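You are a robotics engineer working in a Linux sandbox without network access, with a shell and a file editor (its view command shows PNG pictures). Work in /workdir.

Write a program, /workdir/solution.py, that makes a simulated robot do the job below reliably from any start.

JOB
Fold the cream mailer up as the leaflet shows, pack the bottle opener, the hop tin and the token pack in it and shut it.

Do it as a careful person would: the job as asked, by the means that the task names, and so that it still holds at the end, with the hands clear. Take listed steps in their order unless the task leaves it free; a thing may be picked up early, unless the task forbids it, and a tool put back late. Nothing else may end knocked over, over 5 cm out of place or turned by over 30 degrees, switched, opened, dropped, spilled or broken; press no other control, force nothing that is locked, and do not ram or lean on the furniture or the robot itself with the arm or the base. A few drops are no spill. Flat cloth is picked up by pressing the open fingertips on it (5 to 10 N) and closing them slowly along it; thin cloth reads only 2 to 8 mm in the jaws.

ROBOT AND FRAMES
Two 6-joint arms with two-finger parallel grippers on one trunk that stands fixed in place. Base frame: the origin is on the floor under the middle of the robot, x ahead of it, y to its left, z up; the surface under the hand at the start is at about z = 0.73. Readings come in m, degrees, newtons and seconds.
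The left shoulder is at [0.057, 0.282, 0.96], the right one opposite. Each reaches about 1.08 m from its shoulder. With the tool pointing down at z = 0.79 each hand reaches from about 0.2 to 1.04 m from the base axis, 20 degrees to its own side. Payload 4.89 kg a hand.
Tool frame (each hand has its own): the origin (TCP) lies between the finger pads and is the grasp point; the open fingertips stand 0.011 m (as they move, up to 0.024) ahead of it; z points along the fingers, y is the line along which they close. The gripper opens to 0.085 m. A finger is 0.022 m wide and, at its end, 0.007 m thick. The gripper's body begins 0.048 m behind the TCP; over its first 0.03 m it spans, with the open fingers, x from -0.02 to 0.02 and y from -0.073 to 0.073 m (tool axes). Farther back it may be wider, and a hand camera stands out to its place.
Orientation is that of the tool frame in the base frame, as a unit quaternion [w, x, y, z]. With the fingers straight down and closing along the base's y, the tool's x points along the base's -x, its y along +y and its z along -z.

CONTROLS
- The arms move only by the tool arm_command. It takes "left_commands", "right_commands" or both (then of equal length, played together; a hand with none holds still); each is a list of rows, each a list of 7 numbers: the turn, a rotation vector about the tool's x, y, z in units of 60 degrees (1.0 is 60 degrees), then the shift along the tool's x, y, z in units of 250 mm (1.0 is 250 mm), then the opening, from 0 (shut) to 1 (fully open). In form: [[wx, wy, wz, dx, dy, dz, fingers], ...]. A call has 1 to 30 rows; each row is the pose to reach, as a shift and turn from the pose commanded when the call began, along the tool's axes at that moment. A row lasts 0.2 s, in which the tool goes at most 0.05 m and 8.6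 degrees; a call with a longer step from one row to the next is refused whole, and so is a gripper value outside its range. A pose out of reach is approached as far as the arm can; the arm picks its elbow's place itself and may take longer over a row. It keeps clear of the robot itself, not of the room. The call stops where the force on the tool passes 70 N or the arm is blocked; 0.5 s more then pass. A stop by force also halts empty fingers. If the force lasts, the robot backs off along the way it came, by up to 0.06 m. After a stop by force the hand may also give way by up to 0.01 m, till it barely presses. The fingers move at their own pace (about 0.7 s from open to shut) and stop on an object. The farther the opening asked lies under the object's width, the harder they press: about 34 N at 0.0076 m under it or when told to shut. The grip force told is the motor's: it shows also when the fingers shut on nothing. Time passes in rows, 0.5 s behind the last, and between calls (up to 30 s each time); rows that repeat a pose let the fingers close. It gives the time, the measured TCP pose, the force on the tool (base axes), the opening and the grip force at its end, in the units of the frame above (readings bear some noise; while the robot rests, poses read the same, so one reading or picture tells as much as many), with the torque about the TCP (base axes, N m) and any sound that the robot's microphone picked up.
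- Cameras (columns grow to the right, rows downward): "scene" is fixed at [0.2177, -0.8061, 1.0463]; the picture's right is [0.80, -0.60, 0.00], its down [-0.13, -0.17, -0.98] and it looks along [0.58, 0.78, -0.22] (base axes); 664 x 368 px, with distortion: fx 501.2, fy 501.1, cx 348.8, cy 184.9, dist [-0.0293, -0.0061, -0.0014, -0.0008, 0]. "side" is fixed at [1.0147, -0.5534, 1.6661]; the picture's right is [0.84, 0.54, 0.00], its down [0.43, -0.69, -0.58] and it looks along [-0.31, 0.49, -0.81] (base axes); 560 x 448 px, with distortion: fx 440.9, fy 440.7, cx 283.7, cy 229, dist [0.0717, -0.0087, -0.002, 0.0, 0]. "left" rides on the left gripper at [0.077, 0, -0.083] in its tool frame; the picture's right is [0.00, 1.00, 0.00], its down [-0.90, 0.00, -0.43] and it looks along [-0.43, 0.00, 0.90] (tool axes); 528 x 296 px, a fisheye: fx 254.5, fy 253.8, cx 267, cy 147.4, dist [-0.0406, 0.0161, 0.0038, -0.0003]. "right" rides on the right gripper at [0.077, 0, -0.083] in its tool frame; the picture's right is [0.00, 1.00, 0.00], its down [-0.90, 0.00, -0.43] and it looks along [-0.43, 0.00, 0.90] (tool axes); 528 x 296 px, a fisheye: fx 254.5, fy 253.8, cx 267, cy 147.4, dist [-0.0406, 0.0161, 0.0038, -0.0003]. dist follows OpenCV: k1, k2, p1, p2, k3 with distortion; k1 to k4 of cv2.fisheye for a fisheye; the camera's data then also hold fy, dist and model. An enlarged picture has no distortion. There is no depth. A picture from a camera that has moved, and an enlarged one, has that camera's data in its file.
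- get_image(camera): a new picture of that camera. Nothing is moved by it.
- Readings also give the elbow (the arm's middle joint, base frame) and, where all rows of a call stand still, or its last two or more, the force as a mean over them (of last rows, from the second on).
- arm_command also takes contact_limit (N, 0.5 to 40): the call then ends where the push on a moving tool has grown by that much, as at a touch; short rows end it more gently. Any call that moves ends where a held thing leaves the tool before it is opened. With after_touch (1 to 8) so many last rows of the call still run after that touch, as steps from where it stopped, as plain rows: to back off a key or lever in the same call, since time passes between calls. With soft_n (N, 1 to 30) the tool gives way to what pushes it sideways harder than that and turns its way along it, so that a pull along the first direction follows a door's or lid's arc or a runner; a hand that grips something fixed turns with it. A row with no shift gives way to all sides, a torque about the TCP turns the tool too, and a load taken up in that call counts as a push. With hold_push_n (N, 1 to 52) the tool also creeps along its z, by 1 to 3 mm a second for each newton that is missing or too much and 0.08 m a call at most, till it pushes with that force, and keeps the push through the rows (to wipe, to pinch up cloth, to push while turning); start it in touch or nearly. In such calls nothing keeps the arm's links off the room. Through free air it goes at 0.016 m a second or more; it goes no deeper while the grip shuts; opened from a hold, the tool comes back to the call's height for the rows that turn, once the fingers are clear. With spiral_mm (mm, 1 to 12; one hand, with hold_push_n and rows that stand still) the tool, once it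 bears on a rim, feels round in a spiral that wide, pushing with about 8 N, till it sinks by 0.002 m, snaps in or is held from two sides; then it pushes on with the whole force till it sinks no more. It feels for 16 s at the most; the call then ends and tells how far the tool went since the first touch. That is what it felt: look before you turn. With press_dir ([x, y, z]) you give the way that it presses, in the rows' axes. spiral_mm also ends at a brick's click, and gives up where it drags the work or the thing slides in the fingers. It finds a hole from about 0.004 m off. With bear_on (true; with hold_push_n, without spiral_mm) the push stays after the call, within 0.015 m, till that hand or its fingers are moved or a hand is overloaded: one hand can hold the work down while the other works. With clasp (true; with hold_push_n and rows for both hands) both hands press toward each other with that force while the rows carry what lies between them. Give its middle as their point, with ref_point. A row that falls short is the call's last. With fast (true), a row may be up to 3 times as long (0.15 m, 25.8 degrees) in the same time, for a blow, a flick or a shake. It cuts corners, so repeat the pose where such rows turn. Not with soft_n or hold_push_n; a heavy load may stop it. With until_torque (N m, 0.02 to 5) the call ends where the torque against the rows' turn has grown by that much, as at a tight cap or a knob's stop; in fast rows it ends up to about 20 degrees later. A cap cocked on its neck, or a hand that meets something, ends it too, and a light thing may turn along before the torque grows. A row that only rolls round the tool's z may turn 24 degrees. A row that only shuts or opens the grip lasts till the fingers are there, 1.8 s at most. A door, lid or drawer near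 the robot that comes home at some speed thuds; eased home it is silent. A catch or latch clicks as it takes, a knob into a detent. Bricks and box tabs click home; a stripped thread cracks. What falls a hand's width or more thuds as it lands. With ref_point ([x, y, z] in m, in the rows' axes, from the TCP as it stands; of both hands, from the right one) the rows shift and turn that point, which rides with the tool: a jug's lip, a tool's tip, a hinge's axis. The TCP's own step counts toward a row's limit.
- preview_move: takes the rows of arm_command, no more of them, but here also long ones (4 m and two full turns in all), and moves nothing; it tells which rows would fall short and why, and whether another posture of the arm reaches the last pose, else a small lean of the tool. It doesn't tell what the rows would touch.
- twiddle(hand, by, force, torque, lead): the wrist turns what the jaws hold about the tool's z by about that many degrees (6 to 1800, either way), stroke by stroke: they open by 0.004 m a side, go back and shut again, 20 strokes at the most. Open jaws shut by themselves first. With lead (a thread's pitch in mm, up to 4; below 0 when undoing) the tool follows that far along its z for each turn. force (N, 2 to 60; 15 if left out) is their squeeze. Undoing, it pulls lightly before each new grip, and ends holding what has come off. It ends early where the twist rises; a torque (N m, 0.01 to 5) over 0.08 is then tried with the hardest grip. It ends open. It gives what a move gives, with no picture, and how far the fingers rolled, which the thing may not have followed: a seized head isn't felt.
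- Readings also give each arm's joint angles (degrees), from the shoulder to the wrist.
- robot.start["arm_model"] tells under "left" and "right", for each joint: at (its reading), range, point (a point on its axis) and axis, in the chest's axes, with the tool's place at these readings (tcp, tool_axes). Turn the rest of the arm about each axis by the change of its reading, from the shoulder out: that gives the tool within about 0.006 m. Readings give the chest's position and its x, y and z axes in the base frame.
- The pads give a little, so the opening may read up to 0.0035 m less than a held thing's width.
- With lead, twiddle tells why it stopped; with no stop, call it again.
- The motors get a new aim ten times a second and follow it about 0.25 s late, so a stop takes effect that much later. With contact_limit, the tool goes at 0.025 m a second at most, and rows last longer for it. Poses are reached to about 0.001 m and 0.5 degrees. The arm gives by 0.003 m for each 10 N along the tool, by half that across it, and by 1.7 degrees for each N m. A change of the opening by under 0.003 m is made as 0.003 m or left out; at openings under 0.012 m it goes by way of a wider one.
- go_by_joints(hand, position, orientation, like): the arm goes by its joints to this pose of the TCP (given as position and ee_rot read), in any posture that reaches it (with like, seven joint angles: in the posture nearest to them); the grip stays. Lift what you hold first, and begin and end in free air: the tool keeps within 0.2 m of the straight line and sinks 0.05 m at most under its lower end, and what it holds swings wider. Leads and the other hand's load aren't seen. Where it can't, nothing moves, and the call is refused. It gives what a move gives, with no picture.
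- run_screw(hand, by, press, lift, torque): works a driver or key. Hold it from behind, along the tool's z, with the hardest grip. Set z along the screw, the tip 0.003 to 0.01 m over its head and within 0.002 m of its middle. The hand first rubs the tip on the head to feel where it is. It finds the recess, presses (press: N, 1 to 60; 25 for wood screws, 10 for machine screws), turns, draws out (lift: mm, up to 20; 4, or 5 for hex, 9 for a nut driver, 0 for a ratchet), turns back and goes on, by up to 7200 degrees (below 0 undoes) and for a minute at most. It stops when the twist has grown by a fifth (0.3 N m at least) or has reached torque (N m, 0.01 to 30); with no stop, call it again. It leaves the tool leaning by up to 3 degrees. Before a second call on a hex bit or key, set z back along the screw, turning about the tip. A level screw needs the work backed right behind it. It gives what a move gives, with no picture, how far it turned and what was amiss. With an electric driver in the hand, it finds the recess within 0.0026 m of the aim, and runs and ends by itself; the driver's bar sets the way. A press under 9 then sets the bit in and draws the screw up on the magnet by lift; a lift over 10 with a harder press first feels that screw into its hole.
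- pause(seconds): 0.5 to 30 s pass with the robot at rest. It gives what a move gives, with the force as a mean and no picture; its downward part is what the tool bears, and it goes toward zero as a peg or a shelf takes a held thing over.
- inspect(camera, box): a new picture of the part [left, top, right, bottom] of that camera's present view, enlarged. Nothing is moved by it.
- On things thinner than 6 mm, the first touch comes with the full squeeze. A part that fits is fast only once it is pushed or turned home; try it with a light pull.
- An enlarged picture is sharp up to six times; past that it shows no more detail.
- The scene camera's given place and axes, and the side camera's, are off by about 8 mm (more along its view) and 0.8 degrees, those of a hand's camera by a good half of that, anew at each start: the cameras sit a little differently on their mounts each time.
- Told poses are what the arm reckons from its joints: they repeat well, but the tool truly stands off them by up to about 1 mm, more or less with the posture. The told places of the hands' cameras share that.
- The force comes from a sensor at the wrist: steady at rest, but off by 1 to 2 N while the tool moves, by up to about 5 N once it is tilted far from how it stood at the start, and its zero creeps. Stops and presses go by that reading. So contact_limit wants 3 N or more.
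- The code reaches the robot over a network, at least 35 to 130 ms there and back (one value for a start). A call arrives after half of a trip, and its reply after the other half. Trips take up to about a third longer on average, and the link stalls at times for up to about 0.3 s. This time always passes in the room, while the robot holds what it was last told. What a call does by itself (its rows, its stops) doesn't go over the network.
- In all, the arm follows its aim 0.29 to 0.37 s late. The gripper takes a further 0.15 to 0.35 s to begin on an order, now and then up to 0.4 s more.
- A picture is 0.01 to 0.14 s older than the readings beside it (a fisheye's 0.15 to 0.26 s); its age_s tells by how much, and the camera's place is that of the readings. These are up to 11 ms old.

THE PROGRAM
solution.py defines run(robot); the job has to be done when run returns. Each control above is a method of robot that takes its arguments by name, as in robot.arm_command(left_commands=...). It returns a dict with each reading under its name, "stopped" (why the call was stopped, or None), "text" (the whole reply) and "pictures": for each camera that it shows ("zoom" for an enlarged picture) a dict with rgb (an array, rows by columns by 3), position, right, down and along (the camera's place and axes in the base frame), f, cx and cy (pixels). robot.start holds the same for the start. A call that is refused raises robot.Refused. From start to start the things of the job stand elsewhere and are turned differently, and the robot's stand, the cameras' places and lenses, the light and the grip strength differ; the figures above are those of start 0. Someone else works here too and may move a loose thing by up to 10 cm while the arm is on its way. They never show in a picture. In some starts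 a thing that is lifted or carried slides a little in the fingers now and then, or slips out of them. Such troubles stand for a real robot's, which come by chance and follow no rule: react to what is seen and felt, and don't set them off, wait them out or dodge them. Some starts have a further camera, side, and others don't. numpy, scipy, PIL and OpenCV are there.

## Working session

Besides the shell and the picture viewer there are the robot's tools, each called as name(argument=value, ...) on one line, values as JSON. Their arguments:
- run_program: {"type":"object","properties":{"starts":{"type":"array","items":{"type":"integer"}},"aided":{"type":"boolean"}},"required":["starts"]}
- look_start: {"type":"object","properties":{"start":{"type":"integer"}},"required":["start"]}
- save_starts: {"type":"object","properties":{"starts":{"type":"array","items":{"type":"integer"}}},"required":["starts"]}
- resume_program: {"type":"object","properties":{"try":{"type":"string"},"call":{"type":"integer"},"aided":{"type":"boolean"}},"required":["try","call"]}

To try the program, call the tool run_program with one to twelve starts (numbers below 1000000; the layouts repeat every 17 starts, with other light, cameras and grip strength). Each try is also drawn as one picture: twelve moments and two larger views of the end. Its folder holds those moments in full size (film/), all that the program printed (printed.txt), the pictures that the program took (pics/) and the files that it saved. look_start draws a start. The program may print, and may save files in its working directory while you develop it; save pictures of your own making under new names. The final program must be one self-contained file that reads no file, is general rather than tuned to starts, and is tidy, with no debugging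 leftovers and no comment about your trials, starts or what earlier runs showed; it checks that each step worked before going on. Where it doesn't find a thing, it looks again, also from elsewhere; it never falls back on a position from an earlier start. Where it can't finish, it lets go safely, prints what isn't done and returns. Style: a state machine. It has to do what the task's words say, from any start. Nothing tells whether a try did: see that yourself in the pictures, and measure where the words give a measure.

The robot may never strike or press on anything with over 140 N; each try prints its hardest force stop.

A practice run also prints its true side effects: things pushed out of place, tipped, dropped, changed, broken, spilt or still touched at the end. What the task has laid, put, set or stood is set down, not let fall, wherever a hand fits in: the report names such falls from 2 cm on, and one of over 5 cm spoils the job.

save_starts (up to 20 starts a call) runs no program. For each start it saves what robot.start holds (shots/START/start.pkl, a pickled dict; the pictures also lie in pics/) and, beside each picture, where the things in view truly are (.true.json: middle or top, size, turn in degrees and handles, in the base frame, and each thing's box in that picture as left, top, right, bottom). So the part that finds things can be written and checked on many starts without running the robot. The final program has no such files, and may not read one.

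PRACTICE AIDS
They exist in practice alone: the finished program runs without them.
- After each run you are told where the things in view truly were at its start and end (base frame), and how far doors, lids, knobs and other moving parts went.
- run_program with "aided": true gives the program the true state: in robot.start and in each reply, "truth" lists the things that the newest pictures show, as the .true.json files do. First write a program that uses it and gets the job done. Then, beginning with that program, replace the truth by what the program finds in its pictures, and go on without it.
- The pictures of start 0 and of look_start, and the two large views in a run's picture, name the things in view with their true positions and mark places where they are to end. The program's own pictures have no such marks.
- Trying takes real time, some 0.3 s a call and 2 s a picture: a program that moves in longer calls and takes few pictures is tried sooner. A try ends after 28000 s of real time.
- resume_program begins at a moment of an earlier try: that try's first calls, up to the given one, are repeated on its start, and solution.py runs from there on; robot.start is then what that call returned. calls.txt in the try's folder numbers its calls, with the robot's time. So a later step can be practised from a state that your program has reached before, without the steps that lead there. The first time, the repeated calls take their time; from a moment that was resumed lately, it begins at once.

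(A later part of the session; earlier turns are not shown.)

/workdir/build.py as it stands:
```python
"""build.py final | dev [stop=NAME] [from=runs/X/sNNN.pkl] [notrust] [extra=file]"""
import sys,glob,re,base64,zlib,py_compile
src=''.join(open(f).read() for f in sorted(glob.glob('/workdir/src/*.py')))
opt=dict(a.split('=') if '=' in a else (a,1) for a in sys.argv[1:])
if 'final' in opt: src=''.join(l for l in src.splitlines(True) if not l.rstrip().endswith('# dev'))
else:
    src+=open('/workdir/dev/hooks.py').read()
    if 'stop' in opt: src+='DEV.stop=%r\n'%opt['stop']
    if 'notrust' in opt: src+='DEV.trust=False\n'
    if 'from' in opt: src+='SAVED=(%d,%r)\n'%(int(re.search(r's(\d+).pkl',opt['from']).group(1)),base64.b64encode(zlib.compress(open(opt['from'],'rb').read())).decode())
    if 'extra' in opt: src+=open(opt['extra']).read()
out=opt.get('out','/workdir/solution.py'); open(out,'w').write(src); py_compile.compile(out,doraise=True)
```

```bash
cd /workdir && ls && wc -l src/*.py dev/*.py build.py && cat src/a_geom.py src/b_vis.py
```

```text
__pycache__
build.py
dev
dev_aided_ok
geo.py
m.png
m2.png
m_scene.png
mk.sh
mont.py
pics
runs
shots
solution.py
src
start0
summ.py
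t.py
top.py
   176 src/a_geom.py
   362 src/b_vis.py
    99 src/c_rig.py
    84 src/d_plan.py
   122 src/e_moves.py
   557 src/f_job.py
   124 dev/core.py
    70 dev/dry.py
    27 dev/e1.py
    28 dev/e10.py
    17 dev/e11.py
    16 dev/e12.py
     6 dev/e13.py
     5 dev/e14.py
     4 dev/e15.py
     4 dev/e16.py
     8 dev/e17.py
    11 dev/e18.py
    14 dev/e19.py
    34 dev/e2.py
    14 dev/e20.py
     6 dev/e21.py
     7 dev/e22.py
     4 dev/e23.py
    14 dev/e24.py
    32 dev/e3.py
    32 dev/e4.py
    27 dev/e5.py
    26 dev/e6.py
    24 dev/e7.py
    23 dev/e8.py
    33 dev/e9.py
    91 dev/hooks.py
     7 dev/layouts.py
    89 dev/lib.py
   158 dev/sim.py
   212 dev/steps.py
   108 dev/steps_old.py
     7 dev/util.py
    12 build.py
  2694 total
"""Folds the cream mailer, packs the opener, the tin and the token pack in it and shuts it.

Lengths are in mm and angles in degrees. In the mailer's own frame X runs from the middle of its
bottom toward the lid, Y to the left and Z up from the table. A hand or side is +1 (left) or -1
(right). A pose is (TCP position, rotation matrix, opening).
"""
import re
from collections import Counter

import cv2
import numpy as np
from scipy.spatial.transform import Rotation

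EX, EY, EZ = np.eye(3)
DOWN = np.diag([-1.0, 1.0, -1.0])
TABLE = 730.0
CARD = 3.0
HAND = {1: 'left', -1: 'right'}
SIDE = {1: 'L', -1: 'R'}


class Setback(Exception):
    """A step did not work out; it may be tried again."""


# ---------------------------------------------------------------------------------------------
# Geometry
# ---------------------------------------------------------------------------------------------

def turn(axis, angle):
    return cv2.Rodrigues(np.asarray(axis, float) * np.radians(angle))[0]


def wrap(angle, period=360):
    return (angle + period / 2) % period - period / 2


def aim(ahead=0, left=0, roll=0):
    """The tool pointing down, rolled, then tipped to point ahead and to the left."""
    return turn(EX, left) @ turn(EY, -ahead) @ DOWN @ turn(EZ, roll)


def tip_reach(opening):
    """How far the fingertips stand ahead of the TCP."""
    return np.sqrt(57.5 ** 2 - (opening / 2 - 5.7) ** 2) - 34.5


def tip_at(point, rot, opening=0, offset=(0, 0, 0)):
    """The pose that brings the middle of the fingertips, plus a tool offset, to the point."""
    lever = np.add(offset, (0, 0, tip_reach(opening)))
    return np.asarray(point, float) - rot @ lever, rot, opening


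def touching(point, normal, rot, gap=0):
    """The pose in which the shut fingertips just touch a face at the point."""
    normal = np.asarray(normal, float)
    stand_off = 11 * abs(rot[:, 0] @ normal) + 7.5 * abs(rot[:, 1] @ normal) + gap
    return tip_at(np.add(point, stand_off * normal), rot)


def shifted(pose, x=0, y=0, z=0):
    return pose[0] + (x, y, z), pose[1], pose[2]


def opened(pose, opening):
    return pose[0], pose[1], opening


def swung(pose, axis, angle, pivot):
    rot = turn(axis, angle)
    return rot @ (pose[0] - pivot) + pivot, rot @ pose[1], pose[2]


class Frame:
    """A place and heading on the table. Called with a pose, it gives that pose in the base frame."""

    def __init__(self, x, y, yaw, z=0.0):
        self.x, self.y, self.yaw = x, y, yaw
        self.origin = np.array([x, y, TABLE + z])
        self.rot = turn(EZ, yaw)

    def point(self, local):
        return np.asarray(local, float) @ self.rot.T + self.origin

    def local(self, point):
        return (np.asarray(point, float) - self.origin) @ self.rot

    def __call__(self, pose):
        return self.point(pose[0]), self.rot @ pose[1], pose[2]


class Slab:
    """A convex outline with a thickness; it may hang on another slab by a crease."""

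    def __init__(self, outline, parent=None, pivot=(0, 0), axis=EX, z=(0, CARD)):
        corners = np.array(outline, float)
        if cv2.contourArea(corners.astype(np.float32), True) < 0:
            corners = corners[::-1]
        self.corners, self.parent, self.axis, self.z = corners, parent, axis, z
        self.pivot = np.array([*pivot, CARD / 2])
        sides = np.roll(corners, -1, 0) - corners
        lengths = np.linalg.norm(sides, axis=1)
        self.normals = sides[:, ::-1] * (1, -1) / lengths[:, None]
        self.offsets = (self.normals * corners).sum(1)
        rim = []
        for corner, side, length, normal in zip(corners, sides, lengths, self.normals):
            count = int(length / 7 + 0.5)
            for k in range(count):
                rim += [[*(corner + side * (k + 0.5) / count), level, *side / length, 0, *normal, 0] for level in z]
        self.rim, self.along, self.outward = np.split(np.array(rim), 3, axis=1)

    def covers(self, points, margin=0.0):
        return (points[:, :2] @ self.normals.T < self.offsets + margin).all(1)


def mailer_panels():
    """F and B are the front and back walls. Per side: e ears, o outer wall, t its top, i inner wall, w wing."""
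    def both_halves(half):
        return half + [(x, -y) for x, y in half[::-1]]

    panels = {
        'base': Slab(both_halves([(-61.6, 103.2), (61.6, 103.2)])),
        'F': Slab(both_halves([(-124.5, 100), (-61.6, 100)]), 'base', (-61.6, 0), EY),
        'B': Slab(both_halves([(61.6, 100), (124.5, 100)]), 'base', (61.6, 0), -EY),
        'lid': Slab(both_halves([(124.5, 93), (244, 93)]), 'B', (124.5, 0), -EY),
        'flap': Slab(both_halves([(244, 88), (278, 88), (294, 82), (300.5, 66)]), 'lid', (244, 0), -EY),
    }
    ear = [(123, 100), (121, 132), (107.5, 157), (69, 157), (65, 153), (65, 100)]
    wing = [(127, 92), (140, 119), (163, 138), (177.5, 146), (218, 146), (237, 92)]
    for s, k in SIDE.items():
        for name, parent, crease, outline in (
                ('eF', 'F', 100, [(-x, y) for x, y in ear]),
                ('eB', 'B', 100, ear),
                ('o', 'base', 103.2, [(-63.5, 103.2), (63.5, 103.2), (63.5, 166.3), (-63.5, 166.3)]),
                ('t', 'o' + k, 166.3, [(-60, 166.3), (60, 166.3), (60, 173.2), (-60, 173.2)]),
                ('i', 't' + k, 173.2, [(-59.5, 173.2), (59.5, 173.2), (56, 234.5), (-56, 234.5)]),
                ('w', 'lid', 92, wing)):
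            panels[name + k] = Slab([(x, y * s) for x, y in outline], parent, (0, crease * s), EX * s)
    return panels


MAILER = mailer_panels()
INTERIOR = Slab([(-60, -95), (60, -95), (60, 95), (-60, 95)])
ITEMS = {
    'bottle opener': {
        'handle': Slab([(-60, -12), (17, -12), (17, 12), (-60, 12)], z=(0, 18)),
        'head': Slab([(17, -9), (40, -19), (55, -19), (60, -14), (60, 14), (55, 19), (40, 19), (17, 9)], z=(7.5, 10.5))},
    'token pack': {'pack': Slab([(-37.5, -23), (37.5, -23), (37.5, 23), (-37.5, 23)], z=(0, 18))},
    'hop tin': {'tin': Slab([27.2 * turn(EZ, a)[:2, 0] for a in range(0, 360, 18)], z=(0, 19))},
}


def placement(folds, name, model=MAILER):
    """Rotation and shift that take a panel from the flat blank to where the folds put it."""
    slab = model[name]
    if slab.parent is None:
        return np.eye(3), np.zeros(3)
    rot, shift = placement(folds, slab.parent, model)
    fold = turn(slab.axis, folds.get(name, 0))
    return rot @ fold, shift + rot @ (slab.pivot - fold @ slab.pivot)


def on_panel(folds, name, x, y, z=CARD / 2):
    rot, shift = placement(folds, name)
    return rot @ (x, y, z) + shift


def outer_normal(folds, name):
    return -placement(folds, name)[0][:, 2]


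def pushing(folds, name, x, y, rot, gap=0):
    """The shut fingertips on the outer face of a panel."""
    return touching(on_panel(folds, name, x, y, 0), outer_normal(folds, name), rot, gap)


# ---------------------------------------------------------------------------------------------
# Pictures
# ---------------------------------------------------------------------------------------------

OWN_FINGERS = np.array([(-25, 14), (25, 14), (42, 36), (50, 80), (92, 72), (215, 160),
                        (-215, 160), (-92, 72), (-50, 80), (-42, 36)])


def sample(image, pixels):
    flat = pixels.reshape(-1, 2).astype(np.float32)
    padded = np.resize(flat, (len(flat) // 512 + 1, 512, 2))
    values = cv2.remap(image, padded, None, cv2.INTER_LINEAR, borderMode=cv2.BORDER_CONSTANT)
    return values.reshape(-1, *image.shape[2:])[:len(flat)].reshape(*pixels.shape[:-1], *image.shape[2:])


class Camera:
    """What is learnt about a hand's camera: how it sits off its told place, and how it shows the table."""

    def __init__(self):
        self.mount = np.zeros(6)
        self.table = None


class View:
    """A picture of a hand's camera, taken with the fingers shut."""

    def __init__(self, picture, camera):
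        self.lens, self.camera, self.mount = picture, camera, camera.mount
        self.told_origin = np.array(picture['position']) * 1000
        self.told_axes = np.array([picture['right'], picture['down'], picture['along']])
        self.colour = np.log(cv2.GaussianBlur(picture['rgb'].astype(np.float32), (0, 0), 0.6) + 10)
        height, width = self.colour.shape[:2]
        centre = np.array([picture['cx'], picture['cy']])
        self.clear = np.zeros((height, width), np.float32)
        cv2.circle(self.clear, tuple(map(int, centre)), int(picture['f']), 1, -1)
        cv2.fillPoly(self.clear, [(OWN_FINGERS * picture['f'] / 254.5 + centre).astype(np.int32)], 0)
        self.clear[:2] = self.clear[-2:] = 0
        gx, gy = (cv2.Sobel(self.colour, cv2.CV_32F, *order) / 8 for order in ((1, 0), (0, 1)))
        tensor = np.dstack([(gx * gx).mean(2), (gx * gy).mean(2), (gy * gy).mean(2)]) * self.clear[..., None]
        self.tensors = {blur: cv2.GaussianBlur(tensor, (0, 0), blur) if blur else tensor for blur in (0, 1.5, 3)}

    @property
    def origin(self):
        return self.told_origin + self.mount[:3] @ self.told_axes

    def project(self, points):
        seen = (points - self.origin) @ (turn(self.mount[3:], 1) @ self.told_axes).T
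        off_axis = np.hypot(seen[..., 0], seen[..., 1]) + 1e-9
        angle = np.arctan2(off_axis, seen[..., 2])
        radius = angle * np.polyval([*self.lens['dist'][3::-1], 1], np.minimum(angle, 1.3) ** 2)
        scale = (radius / off_axis)[..., None] * (self.lens['f'], self.lens['fy'])
        return seen[..., :2] * scale + (self.lens['cx'], self.lens['cy'])

    def project_edges(self, points, along):
        """The pixels of edge points, and the unit normals of the edges there."""
        pixels = self.project(points)
        step = self.project(points + along) - pixels
        return pixels, step[..., ::-1] * (1, -1) / (np.linalg.norm(step, axis=-1, keepdims=True) + 1e-9)

    def contrast(self, pixels, normals, blur=0):
        """How much more the colour changes across the normals than along the edge."""
        xx, xy, yy = np.moveaxis(sample(self.tensors[blur], pixels), -1, 0)
        across = xx * normals[..., 0] ** 2 + 2 * xy * normals[..., 0] * normals[..., 1] + yy * normals[..., 1] ** 2
        return np.sqrt(np.maximum(across - 1.5 * (xx + yy - across), 0))

    def colours(self, points):
        """The log colours at the points, and whether they are in clear view."""
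        pixels = self.project(points)
        return sample(self.colour, pixels), sample(self.clear, pixels) > 0.99

    def learn_table_colour(self):
        """Takes the warmer half of what lies in the middle of the reach for the table."""
        x, y = np.meshgrid(np.arange(560, 900, 10.0), np.arange(-450, 560, 10.0))
        colours, clear = self.colours(np.dstack([x, y, np.full_like(x, TABLE)]))
        colours = colours[clear]
        warmth = colours[:, 0] - colours[:, 2]
        self.camera.table = np.median(colours[warmth > np.percentile(warmth, 45)], 0)


class Shape:
    """A model of slabs with its place (x, y, yaw, z) and fold angles, to be matched with views."""

    def __init__(self, model, state):
        self.model, self.state = model, dict(state)

    @property
    def frame(self):
        return Frame(self.state['x'], self.state['y'], self.state['yaw'], self.state.get('z', 0))

    def rims(self):
        """Points along all slab edges with their directions and outward normals, in the shape's frame."""
        parts = []
        for name, slab in self.model.items():
            rot, shift = placement(self.state, name, self.model)
            middle = slab.rim * (1, 1, 0) + (0, 0, np.mean(slab.z))
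            parts.append(np.hstack([slab.rim @ rot.T + shift, slab.along @ rot.T, slab.outward @ rot.T,
                                    (middle + 2.5 * slab.outward) @ rot.T + shift]))
        return np.split(np.vstack(parts), 4, axis=1)

    def hidden(self, points, view):
        """Which of the points, given in the shape's frame, the shape hides from the view."""
        eye = self.frame.local(view.origin)
        hidden = np.zeros(len(points), bool)
        for name, slab in self.model.items():
            rot, shift = placement(self.state, name, self.model)
            start, end = (points - shift) @ rot, (eye - shift) @ rot
            for level in slab.z:
                part = (level - start[:, 2]) / (end[2] - start[:, 2] + 1e-9)
                hidden |= (part > 1e-4) & (part < 1) & slab.covers(start + part[:, None] * (end - start))
        return hidden

    def showing(self, views, names=None):
        """For each view, the indices of the rim points that should show as edges in it."""
        points, _, outward, beside = self.rims()
        free = np.concatenate([np.full(len(slab.rim), names is None or name in names)
                               for name, slab in self.model.items()])
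        for name, slab in self.model.items():
            rot, shift = placement(self.state, name, self.model)
            local = (beside - shift) @ rot
            free &= ~(slab.covers(local, 0.3) & (local[:, 2] > slab.z[0] - 0.3) & (local[:, 2] < slab.z[1] + 0.3))
        free = np.flatnonzero(free)
        chosen = []
        for view in views:
            clear = sample(view.clear, view.project(self.frame.point(points[free]))) > 0.99
            chosen.append(free[clear & ~self.hidden(points[free] + 0.2 * outward[free], view)])
        return chosen

    def edges(self, views, chosen):
        points, along, _, _ = self.rims()
        frame = self.frame
        return [view.project_edges(frame.point(points[k]), along[k] @ frame.rot.T) for view, k in zip(views, chosen)]

    def support(self, views, names=None, blur=0):
        """From 0 to 1, how well the pictures bear out the edges that should show."""
        values = np.concatenate([view.contrast(*edge, blur)
                                 for view, edge in zip(views, self.edges(views, self.showing(views, names)))])
        return float((values / (values + 0.04)).sum() / (len(values) + 8))

    def search(self, views, reach, swing, step, keep=1):
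        """Tries a grid of shifts and turns; returns the best few states."""
        points, along, _, _ = self.rims()
        chosen = [k[::max(1, len(k) // 90)] for k in self.showing(views)]
        line = np.arange(-reach, reach + 0.1, step)
        shifts = np.array([(dx, dy, 0) for dx in line for dy in line])
        yaw_step = np.degrees(step / np.linalg.norm(points[:, :2], axis=1).max()) * 1.2
        found = []
        for dyaw in np.linspace(-swing, swing, 2 * int(np.ceil(swing / yaw_step)) + 1):
            frame = Frame(self.state['x'], self.state['y'], self.state['yaw'] + dyaw, self.state.get('z', 0))
            score = np.zeros(len(shifts))
            for view, k in zip(views, chosen):
                if len(k):
                    normals = view.project_edges(frame.point(points[k]), along[k] @ frame.rot.T)[1]
                    pixels = view.project(frame.point(points[k]) + shifts[:, None])
                    values = view.contrast(pixels, normals, 3 if step > 5 else 1.5)
                    score += (values / (values + 0.04)).sum(1)
            best = score.argmax()
            found.append((score[best], dict(self.state, x=frame.x + shifts[best, 0], y=frame.y + shifts[best, 1],
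                                            yaw=frame.yaw)))
        return [state for _, state in sorted(found, key=lambda pair: -pair[0])[:keep]]

    def scan(self, views, fold, angles, names):
        """Sets a fold to the angle at which the named panels match best."""
        scores = [Shape(self.model, {**self.state, fold: a}).support(views, names, 1.5) for a in angles]
        self.state[fold] = float(angles[int(np.argmax(scores))])

    def fit(self, views, keys=('x', 'y', 'yaw'), windows=(6, 4, 3, 2), mounts=()):
        """Pulls the edges onto the pictures' by adjusting the keys of the state and any camera mounts."""
        slots = [(self.state, key) for key in keys] + [(mount, k) for mount in mounts for k in range(6)]
        spreads = np.array([20.0] * len(keys) + [3, 3, 3, 0.5, 0.5, 0.5] * len(mounts))
        for key in keys:
            self.state.setdefault(key, 0.0)
        prior = np.array([holder[key] for holder, key in slots[:len(keys)]] + [0.0] * 6 * len(mounts))
        for window in windows:
            chosen = self.showing(views)
            edges = self.edges(views, chosen)
            steps = np.arange(-window, window + 0.1, 0.25)
            misses, weights = [], []
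            for view, (pixels, normals) in zip(views, edges):
                profile = view.contrast(pixels[:, None] + steps[:, None] * normals[:, None], normals[:, None])
                profile = profile * np.exp(-0.5 * (steps / (1.2 * window)) ** 2)
                peak = profile.max(1, keepdims=True)
                near = np.abs(steps - steps[profile.argmax(1)][:, None]) < 1.3
                mass = np.maximum(profile - 0.6 * peak, 0) * near + 1e-9
                misses.append((mass * steps).sum(1) / mass.sum(1))
                weights.append(peak[:, 0] ** 2 / (peak[:, 0] ** 2 + 0.05 ** 2))
            misses, weights = np.concatenate(misses), np.concatenate(weights)
            slopes = []
            for holder, key in slots:
                holder[key] += 0.05
                slopes.append(np.concatenate([((moved[0] - pixels) * normals).sum(1) / 0.05 for moved, (pixels, normals)
                                              in zip(self.edges(views, chosen), edges)]))
                holder[key] -= 0.05
            slopes = np.array(slopes).T
            drift = np.array([holder[key] for holder, key in slots]) - prior
            change = np.zeros(len(slots))
            for _ in range(5):
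                robust = 0.3 * weights / (1 + ((misses - slopes @ change) / (0.3 * window)) ** 2)
                change = np.linalg.solve(slopes.T * robust @ slopes + np.diag(spreads ** -2),
                                         slopes.T * robust @ misses - drift / spreads ** 2)
            for (holder, key), delta in zip(slots, change):
                holder[key] += delta
        return self


class Grid:
    """Square cells over the table, rows along x and columns along y."""

    def __init__(self, low=(250, -800), high=(1150, 850), cell=5.0):
        self.low, self.cell = np.array(low, float), cell
        self.x, self.y = np.meshgrid(*(np.arange(a, b, cell) for a, b in zip(low, high)), indexing='ij')

    def tints(self, view, height):
        """Red, green and blue against the table's colour at that height, and which cells the view shows."""
        colours, clear = view.colours(np.dstack([self.x, self.y, np.full_like(self.x, TABLE + height)]))
        return np.moveaxis(colours - view.camera.table, -1, 0), clear

    def evidence(self, views, height, measure):
        """A measure of the tints, held between -1 and 1 and averaged over the views."""
        total, count = 0.0, 1e-3
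        for view in views:
            tints, clear = self.tints(view, height)
            total, count = total + np.clip(measure(*tints), -1, 1) * clear, count + clear
        return (total / count).astype(np.float32)

    def covered(self, slabs, frames):
        """The cells under the slabs in any of the frames."""
        mask = np.zeros(self.x.shape, np.uint8)
        for frame in frames:
            for slab in slabs:
                corners = (slab.corners @ frame.rot[:2, :2].T + frame.origin[:2] - self.low) / self.cell
                cv2.fillPoly(mask, [np.round(corners[:, ::-1] * 8).astype(np.int32)], 1, shift=3)
        return mask > 0

    def distance(self, mask):
        """From each cell to the nearest cell of the mask."""
        return cv2.distanceTransform((~mask).astype(np.uint8), cv2.DIST_L2, 5).clip(0, 1e3) * self.cell

    def match(self, evidence, model, yaws, allowed=True):
        """Where and how turned a model has most evidence inside its outline and least around it."""
        size = np.ceil(max(np.hypot(*slab.corners.T).max() for slab in model.values()) / self.cell + 6) * self.cell
        patch = Grid((-size, -size), (size + 1, size + 1), self.cell)
        best = (-np.inf, None)
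        for yaw in yaws:
            inside = patch.covered(model.values(), [Frame(0, 0, yaw)])
            around = ~inside & (patch.distance(inside) <= 4 * self.cell)
            scores = sum(weight * cv2.filter2D(evidence, -1, (mask / mask.sum()).astype(np.float32),
                                               borderType=cv2.BORDER_CONSTANT)
                         for mask, weight in ((inside, 0.5), (around, -0.5)))
            scores = np.where(allowed, scores, -1)
            k = np.unravel_index(scores.argmax(), scores.shape)
            if scores[k] > best[0]:
                best = (float(scores[k]), {'x': self.x[k], 'y': self.y[k], 'yaw': float(yaw)})
        return best


def like_table(red, green, blue):
    return 1 - np.sqrt(((blue - red) / 0.2) ** 2 + ((green - (red + blue) / 2) / 0.08) ** 2
                       + ((red + green + blue) / 2.1) ** 2)


def like_card(red, green, blue):
    return (blue - red) / 0.12 - 1.4


def like_pack(red, green, blue):
    return (red - green - 0.35) / 0.25


def like_tin(red, green, blue):
    return (green - (red + blue) / 2 - 0.25) / 0.15


def like_opener(red, green, blue):
    return np.minimum(-green, 0) * 0.3 + np.maximum(-green, 0) * 1.6 * (np.abs(green - (red + blue) / 2) < 0.2)


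LOOKS_LIKE = {'bottle opener': like_opener, 'token pack': like_pack, 'hop tin': like_tin}
SYMMETRY = {'bottle opener': 360, 'token pack': 180, 'hop tin': 18}


def find_blank(views):
    grid = Grid(cell=6.0)
    _, state = grid.match(grid.evidence(views, CARD, like_card), MAILER, range(0, 360, 4))
    blank = Shape(MAILER, state)
    blank.state = blank.search(views, 9, 3, 3)[0]
    return blank.fit(views)


def carried_by(fold):
    """The panel of a fold and all that hang on it."""
    return [fold] + [name for child, slab in MAILER.items() if slab.parent == fold for name in carried_by(child)]


def track(mailer, views, touched):
    """The mailer as the views show it, from what was last known; the touched folds are sought anew."""
    for reach, swing, step, keep in ((15, 4, 3, 1), (120, 40, 8, 3)):
        found = []
        for state in mailer.search(views, reach, swing, step, keep):
            shape = Shape(MAILER, state).fit(views, windows=(step + 2, 4))
            for fold in touched:
                shape.scan(views, fold, range(0, 121, 3), carried_by(fold))
            bent = [name for name in MAILER if shape.state.get(name, 0) > 10 or name == 'lid' and shape.state['B'] > 10]
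            found.append(shape.fit(views, ['x', 'y', 'yaw', *bent], (4, 3, 2)))
        best = max(found, key=lambda shape: shape.support(views))
        if best.support(views) > 0.4:
            return best
    raise Setback('the mailer is not where it was')


def find_item(name, views, grid, allowed=True, floor=0.0):
    """The item's shape, or None where the allowed cells do not show it."""
    model = ITEMS[name]
    body = {key: slab for key, slab in model.items() if key != 'head'}
    evidence = grid.evidence(views, floor + 16, LOOKS_LIKE[name])
    keys = ('x', 'y') if name == 'hop tin' else ('x', 'y', 'yaw')
    for _ in range(3):
        score, state = grid.match(evidence, body, range(0, SYMMETRY[name], 10), allowed)
        if score < 0.12:
            return None
        shapes = [Shape(model, dict(state, z=floor))]
        if 'head' in model:
            x, y, _ = shapes[0].frame.point((-43, 0, 0))
            shapes.append(Shape(model, dict(x=x, y=y, z=floor, yaw=state['yaw'] + 180)))
        for shape in shapes:
            shape.state = shape.search(views, 9, 8 * ('yaw' in keys), 3)[0]
            shape.fit(views, keys, (4, 3, 2))
        shape = max(shapes, key=lambda shape: shape.support(views))
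        shape.score = score, [round(s.support(views), 2) for s in shapes]  # dev
        if shape.support(views) > 0.45:
            return shape
        allowed = allowed & (np.hypot(grid.x - state['x'], grid.y - state['y']) > 70)
    return None


class Table:
    """The table as the views show it: its near edge, its top, and what stands on it beside the job's things."""

    def __init__(self, views, blank):
        self.grid = grid = Grid()
        card = grid.distance(grid.covered(MAILER.values(), [blank.frame])) < 15
        xs, ys = grid.x[:, 0], grid.y[0]
        layers = [(view, like_table(*tints), clear) for view in views for tints, clear in [grid.tints(view, 0)]]
        rises = np.zeros(len(xs))
        for view, likeness, clear in layers:
            seen = clear & ~card & (np.abs(grid.y - blank.frame.y) < 450) & (grid.x < view.origin[0] + 10)
            values = np.clip(likeness, -0.5, 0.7)
            for k in (1, 2, 3, 4, 5):
                rises[5:-5] += ((np.roll(values, -k, 0) - np.roll(values, k, 0))
                                * np.roll(seen, -k, 0) * np.roll(seen, k, 0)).sum(1)[5:-5]
        self.edge = float(xs[np.where(xs < blank.frame.x, rises, 0).argmax()])
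        rows = (grid.x > self.edge + 20) & (grid.x < self.edge + 350)
        bare = np.where(card, 1, grid.evidence(views, 0, like_table))[rows[:, 0]]
        gaps = ys[np.percentile(bare, 60, axis=0) < 0.47]
        self.profile = np.percentile(bare, 60, axis=0)  # dev
        self.right = max(gaps[gaps < blank.frame.y - 200], default=ys[0])
        self.left = min(gaps[gaps > blank.frame.y + 200], default=ys[-1])
        self.top = (grid.x > self.edge) & (grid.x < self.edge + 600) & (grid.y > self.right) & (grid.y < self.left)
        strange = np.all([(likeness < -0.4) | ~clear for _, likeness, clear in layers], 0)
        strange &= ~card & (grid.distance(~self.top) > 20)
        _, labels, stats, _ = cv2.connectedComponentsWithStats(strange.astype(np.uint8))
        large = strange & (stats[labels, cv2.CC_STAT_AREA] * grid.cell ** 2 > 7000)
        self.obstacles = grid.distance(grid.distance(large) > 50) > 50
```

```bash
cd /workdir && cat src/c_rig.py src/d_plan.py
```

```text
# ---------------------------------------------------------------------------------------------
# The robot
# ---------------------------------------------------------------------------------------------

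def rotation_vector(start, end):
    """The turn from one orientation to another, in degrees about the first one's axes."""
    return np.degrees(Rotation.from_matrix(start.T @ end).as_rotvec())


class Rig:
    """The two arms, driven along poses in the base frame, and their cameras."""

    def __init__(self, robot):
        self.robot, self.reading = robot, robot.start
        self.cameras = {hand: Camera() for hand in HAND}
        self.aims = {hand: (self.position(hand), self.rotation(hand), min(85, self.gap(hand))) for hand in HAND}
        self.adrift = set(HAND)
        self.clicks = 0
        self.load = None

    def position(self, hand):
        return np.array(self.reading[HAND[hand] + '_position']) * 1000

    def rotation(self, hand):
        return Rotation.from_quat(np.roll(self.reading[HAND[hand] + '_ee_rot'], -1)).as_matrix()

    def force(self, hand):
        return np.array(self.reading[HAND[hand] + '_contact_force'], float)

    def gap(self, hand):
        return self.reading[HAND[hand] + '_opening'] * 1000

    def call(self, control, **arguments):
        try:
            reply = getattr(self.robot, control)(**arguments)
        except self.robot.Refused as refusal:
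            raise Setback(f'{control} was refused: {refusal}')
        if 'left_position' in reply:
            self.reading = reply
        self.clicks += str(reply.get('heard')).count('click')
        return reply

    def views(self, hands=HAND):
        return [View(self.call('get_image', camera=HAND[hand])['pictures'][HAND[hand]], self.cameras[hand])
                for hand in hands]

    def wait(self, seconds):
        self.call('pause', seconds=seconds)

    def rows(self, paths, step, swing):
        """Cuts the hands' paths into rows of one length that are short enough."""
        rows = {hand: [self.aims[hand]] for hand in paths}
        for k in range(max(map(len, paths.values()))):
            legs = {hand: (rows[hand][-1], path[min(k, len(path) - 1)]) for hand, path in paths.items()}
            count = int(np.ceil(max(max(np.linalg.norm(b[0] - a[0]) / step, 0.5,
                                        np.linalg.norm(rotation_vector(a[1], b[1])) / swing) for a, b in legs.values())))
            for hand, (a, b) in legs.items():
                rows[hand] += [(a[0] + (b[0] - a[0]) * part, a[1] @ turn(rotation_vector(a[1], b[1]), part), b[2])
                               for part in np.arange(1, count + 1) / count]
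        return {hand: path[1:] for hand, path in rows.items()}

    def move(self, paths, step=48, swing=8.3, **options):
        """Leads each hand through its poses. Tells whether a touch, where one is watched for, ended the move."""
        restarts = 0
        while all(paths.values()):
            rows = self.rows(paths, step, swing)
            commands = {}
            for hand, path in rows.items():
                place, rot, _ = self.aims[hand]
                commands[HAND[hand] + '_commands'] = [
                    np.r_[rotation_vector(rot, pose[1]) / 60, (pose[0] - place) @ rot / 250, pose[2] / 85].tolist()
                    for pose in path[:30]]
            reply = self.call('arm_command', **commands, **options)
            stop, short = reply['stopped'], 'out of reach' in reply['text']
            row = re.search(r'row (\d+)', stop or '')
            done = int(row.group(1)) if row else 30
            astray = bool(stop or short or 'hold_push_n' in options)
            for hand, path in rows.items():
                self.aims[hand] = path[:done][-1]
                if astray or hand in self.adrift:
                    self.aims[hand] = self.position(hand), self.rotation(hand), self.aims[hand][2]
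            self.adrift = (self.adrift | set(HAND if stop else rows)) if astray else self.adrift - set(rows)
            if short:
                raise Setback('a pose was out of reach')
            if stop and 'left the tool' in stop and self.load is None and restarts < 5:
                restarts, done = restarts + 1, done - 1
            elif stop and 'contact_limit' in options and 'left the tool' not in stop:
                return True
            elif stop:
                raise Setback(stop)
            paths = {hand: path[done:] for hand, path in rows.items()}
        return False

    def bear_down(self, hand, newtons):
        """Presses straight down where the hand is, and keeps the push."""
        pose = self.aims[hand]
        self.move({hand: [pose] * 2}, hold_push_n=newtons, bear_on=True, press_dir=(-pose[1][2]).tolist())


# ---------------------------------------------------------------------------------------------
# Room on the table
# ---------------------------------------------------------------------------------------------

OVERHANG = 32
SIDE_ROOM = [Slab([(-50, -400), (65, -400), (65, 400), (-50, 400)])]
LID_ROOM = [Slab([(170, -280), (330, -280), (330, 0), (170, 0)])]


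def route(start, goal, pivot=None):
    """Closely spaced frames from start to goal; with a pivot, the blank turns there about its middle."""
    yaw = wrap(start.yaw)
    stops = [(start.x, start.y, yaw)]
    if pivot is not None:
        stops += [(*(pivot - 55 * turn(EZ, a)[:2, 0]), a) for a in np.linspace(yaw, 0, int(abs(yaw) / 6) + 2)]
    stops = np.array(stops + [(goal.x, goal.y, 0)])
    frames = [Frame(*stops[0])]
    for a, b in zip(stops, stops[1:]):
        count = int(np.abs((b - a) / (25, 25, 6.1)).max()) + 1
        frames += [Frame(*place) for place in np.linspace(a, b, count + 1)[1:]]
    return frames


def plan_route(table, start, items):
    """The way of the flat blank to the table's near edge that keeps clear of what stands about."""
    grid = table.grid
    near_obstacles = grid.distance(table.obstacles) < 25
    taken = [grid.covered(item.model.values(), [item.frame]) for item in items]
    plans = []
    for y in np.r_[start.y, np.arange(table.right + 360, table.left - 360, 20)]:
        goal = Frame(table.edge + 124.5 - OVERHANG, y, 0)
        pivots = [np.array([table.edge + inset, y]) for inset in (200, 225)]
        for pivot in [None] * int(abs(wrap(start.yaw)) < 20) + pivots:
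            frames = route(start, goal, pivot)
            swept = grid.covered(MAILER.values(), frames[1:]) | grid.covered(SIDE_ROOM + LID_ROOM, [goal])
            cost = (10 * (swept & near_obstacles).sum() + 25 * sum((swept & cells).any() for cells in taken)
                    + abs(y) * 0.4 + 1.5 * len(frames))
            plans.append((cost, frames))
    return min(plans, key=lambda plan: plan[0])[1]


def corner_finger(end, diagonal, roll, gap, z):
    """The shut fingers in the notch between an outer wall and an ear, at one end of the flat blank."""
    rot = aim(roll=roll)
    half = np.abs(rot[:2, :2]) @ (11, 7.5) + gap
    return tip_at((-end * diagonal * (63.5 + half[0]), end * (157 + half[1]), z), rot)


def plan_stroke(table, frames):
    """The notches in which two fingers can take the blank farthest along the frames.

    Returns the frames covered, the diagonal, the end of the blank that the left hand takes, and the roll.
    """
    strokes = []
    for diagonal in (1, -1):
        for end in (1, -1):
            count = 0
            for frame in frames:
                left, right = (frame.point(corner_finger(e, diagonal, 0, 0, 0)[0]) for e in (end, -end))
                if (left[1] - right[1] < 120 or min(left[0], right[0]) < table.edge + 5
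                        or max(np.hypot(*left[:2]), np.hypot(*right[:2])) > 1000):
                    break
                count += 1
            middle = (frames[0].yaw + frames[max(count - 1, 0)].yaw) / 2
            strokes.append((frames[:count], diagonal, end, 90 * round(middle / 90)))
    return max(strokes, key=lambda stroke: len(stroke[0]))


def parking_place(table, needed, item, others, hand, middle):
    """The nearest free spot for an item on its hand's side of the table."""
    grid = table.grid
    radius = max(np.hypot(*slab.corners.T).max() for slab in item.model.values())
    taken = needed | ~table.top
    for other in others:
        taken |= grid.distance(grid.covered(other.model.values(), [other.frame])) < 15
    room = np.minimum(grid.distance(taken), grid.distance(table.obstacles) - 45) - radius
    cost = np.hypot(grid.x - item.frame.x, grid.y - item.frame.y) + 50 * np.maximum(28 - room, 0)
    cost[((grid.y - middle) * hand < 0) | (np.hypot(grid.x, grid.y) > 950) | (room < 5)] = np.inf
    k = np.unravel_index(cost.argmin(), cost.shape)
    if np.isinf(cost[k]):
        raise Setback('no free spot on the table')
    return np.array([grid.x[k], grid.y[k]])
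```

```bash
cd /workdir && cat src/e_moves.py
```

```text
# ---------------------------------------------------------------------------------------------
# Poses and paths, in the mailer's frame
# ---------------------------------------------------------------------------------------------

def looking(hand, height=235):
    return tip_at((-60, 165 * hand, height), aim(12, -8 * hand))


def aside(hand):
    return tip_at((-50, 280 * hand, 170), aim())


def pinching(hand, angle, opening, y):
    """The jaws on the front wall, which stands at the angle."""
    rot = turn(EY, angle - 90) @ aim(roll=90 * hand)
    return opened(tip_at(on_panel({'F': angle}, 'F', -91.6, y), rot, CARD), opening)


def front_wall_finger(angle):
    """Up to 70 degrees the finger's narrow side carries the wall's edge; from there on its tip pushes."""
    if angle <= 70:
        return tip_at(on_panel({'F': angle}, 'F', -124.5, -30, 0), aim(20, 10), 0, (-11, 0, -20))
    return pushing({'F': angle}, 'F', -108, -30, aim(np.interp(angle, (80, 120), (20, 22)),
                                                     np.interp(angle, (80, 120), (10, 20))))


UNDER_LID = turn(EZ, 18) @ aim(0, 58, 90)


def lid_lifter(angle):
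    """The finger that carries the tuck flap's edge and so raises the lid and the back wall."""
    return tip_at(on_panel({'B': angle - 5, 'lid': 7}, 'flap', 264, -88, 0), UNDER_LID, 0, (11, -7.5, -22))


def ear_finger(side, wall, standing, angle, gap=0):
    name = 'e' + wall + SIDE[side]
    if wall == 'F':
        x, y, rot = -97, 140, aim(18 - angle / 6, -50 * side)
    else:
        x, y = 97, np.interp(angle, (30, 70), (146, 140))
        rot = aim(np.interp(angle, (-35, 0, 40, 146), (-10, 3, 20, 12)), -55 * side)
    return pushing({wall: standing, name: angle}, name, x, y * side, rot, gap)


def side_folds(side, outer, top=0, inner=0):
    return {letter + SIDE[side]: angle for letter, angle in zip('oti', (outer, top, inner))}


def side_lifter(side, angle):
    """The finger that carries the inner wall's edge and so raises the whole side."""
    edge = on_panel(side_folds(side, angle), 'i' + SIDE[side], -10, 234 * side, 0)
    return tip_at(edge, aim(0, -45 * side), 0, (0, -14.5 * side, -24))


def side_pusher(side, outer, top=0):
    return pushing(side_folds(side, outer, top), 'i' + SIDE[side], -10, 213 * side, aim(0, -45 * side))


def side_roller(side, rolled, lean, opening=None, y=224):
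    """The inner finger on the inner wall, rolled in that far; the outer finger backs the outer wall."""
    top = min(95, rolled * 0.8)
    point = on_panel(side_folds(side, 90, top, rolled - top), 'i' + SIDE[side], -10, y * side, 0)
    if opening is None:
        opening = (105.5 - abs(point[1])) / np.cos(np.radians(lean)) + max(0, -37 * np.tan(np.radians(lean)))
    return tip_at(point, aim(0, -lean * side), opening, (0, -side * opening / 2, 0))


def flap_grip(standing, angle, opening):
    """The left hand's jaws on the tuck flap of the upright lid."""
    rot = turn(EY, 90 - standing - angle) @ aim(0, -55, -90)
    return opened(tip_at(on_panel({'B': standing, 'flap': angle}, 'flap', 272, 60), rot, CARD), opening)


def wing_grip(side, angle, out, standing, lid=0, opening=None, gap=0):
    """One finger on the wing, that far out from its crease; the other one behind the lid."""
    name = 'w' + SIDE[side]
    folds = {'B': standing, 'lid': lid, name: angle}
    rot = turn(EY, 90 - standing - lid) @ aim(0, -70 * side, -90 * side)
    normal, back = outer_normal(folds, name), outer_normal(folds, 'lid')
    finger = on_panel(folds, name, 182, (92 + out) * side, 0)
    finger = finger + normal * (11 * abs(rot[:, 0] @ normal) + 3.75 * abs(rot[:, 1] @ normal) + gap)
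    if opening is None:
        opening = (on_panel(folds, 'lid', 182, 0, 0) - finger) @ back - 3.75
    return tip_at(finger + back * (opening / 2 + 3.75), rot, opening)


def astride_lid(lid, flap, lean, out, opening=None):
    """The open jaws astride the crease between lid and flap, the front finger that far out on the flap."""
    folds = {'B': 90, 'lid': lid, 'flap': flap}
    rot = aim(lean, 0, -90)
    flap_normal, lid_normal = outer_normal(folds, 'flap'), outer_normal(folds, 'lid')
    closing = rot[:, 1] * np.sign(rot[0, 1])
    finger = on_panel(folds, 'flap', 244 + out, 50, 0) + flap_normal * max(0, 7.5 * closing @ flap_normal)
    if opening is None:
        opening = (on_panel(folds, 'lid', 200, 50, 0) - finger) @ lid_normal / (closing @ lid_normal)
    return tip_at(finger + closing * opening / 2, rot, opening)


def on_lid(lid, lean):
    """The rear one of the open fingers on top of the lid."""
    rot = aim(lean, 0, -90)
    return tip_at(on_panel({'B': 90, 'lid': lid}, 'lid', 204, 50, 0), rot, 70, (0, 35 * np.sign(rot[0, 1]), 0))


class Packing:
    """How an item is gripped (place along it, width, rolls) and where and how turned it goes down in the box."""

    def __init__(self, along, width, rolls, spot, heading, lean=(0, 0)):
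        self.along, self.width, self.rolls = along, width, rolls
        self.spot, self.heading, self.lean = np.array(spot, float), heading, lean

    def grip(self, roll):
        return tip_at((self.along, 0, 4), aim(roll=roll), self.width)


PACKING = {
    'bottle opener': Packing(-10, 24, (0, 180), (0, 10), -90, (4, 0)),
    'token pack': Packing(0, 75, (90, -90), (-21, -17), 90),
    'hop tin': Packing(0, 54, (0,), (-17, 36), 0, (0, 6)),
}
```

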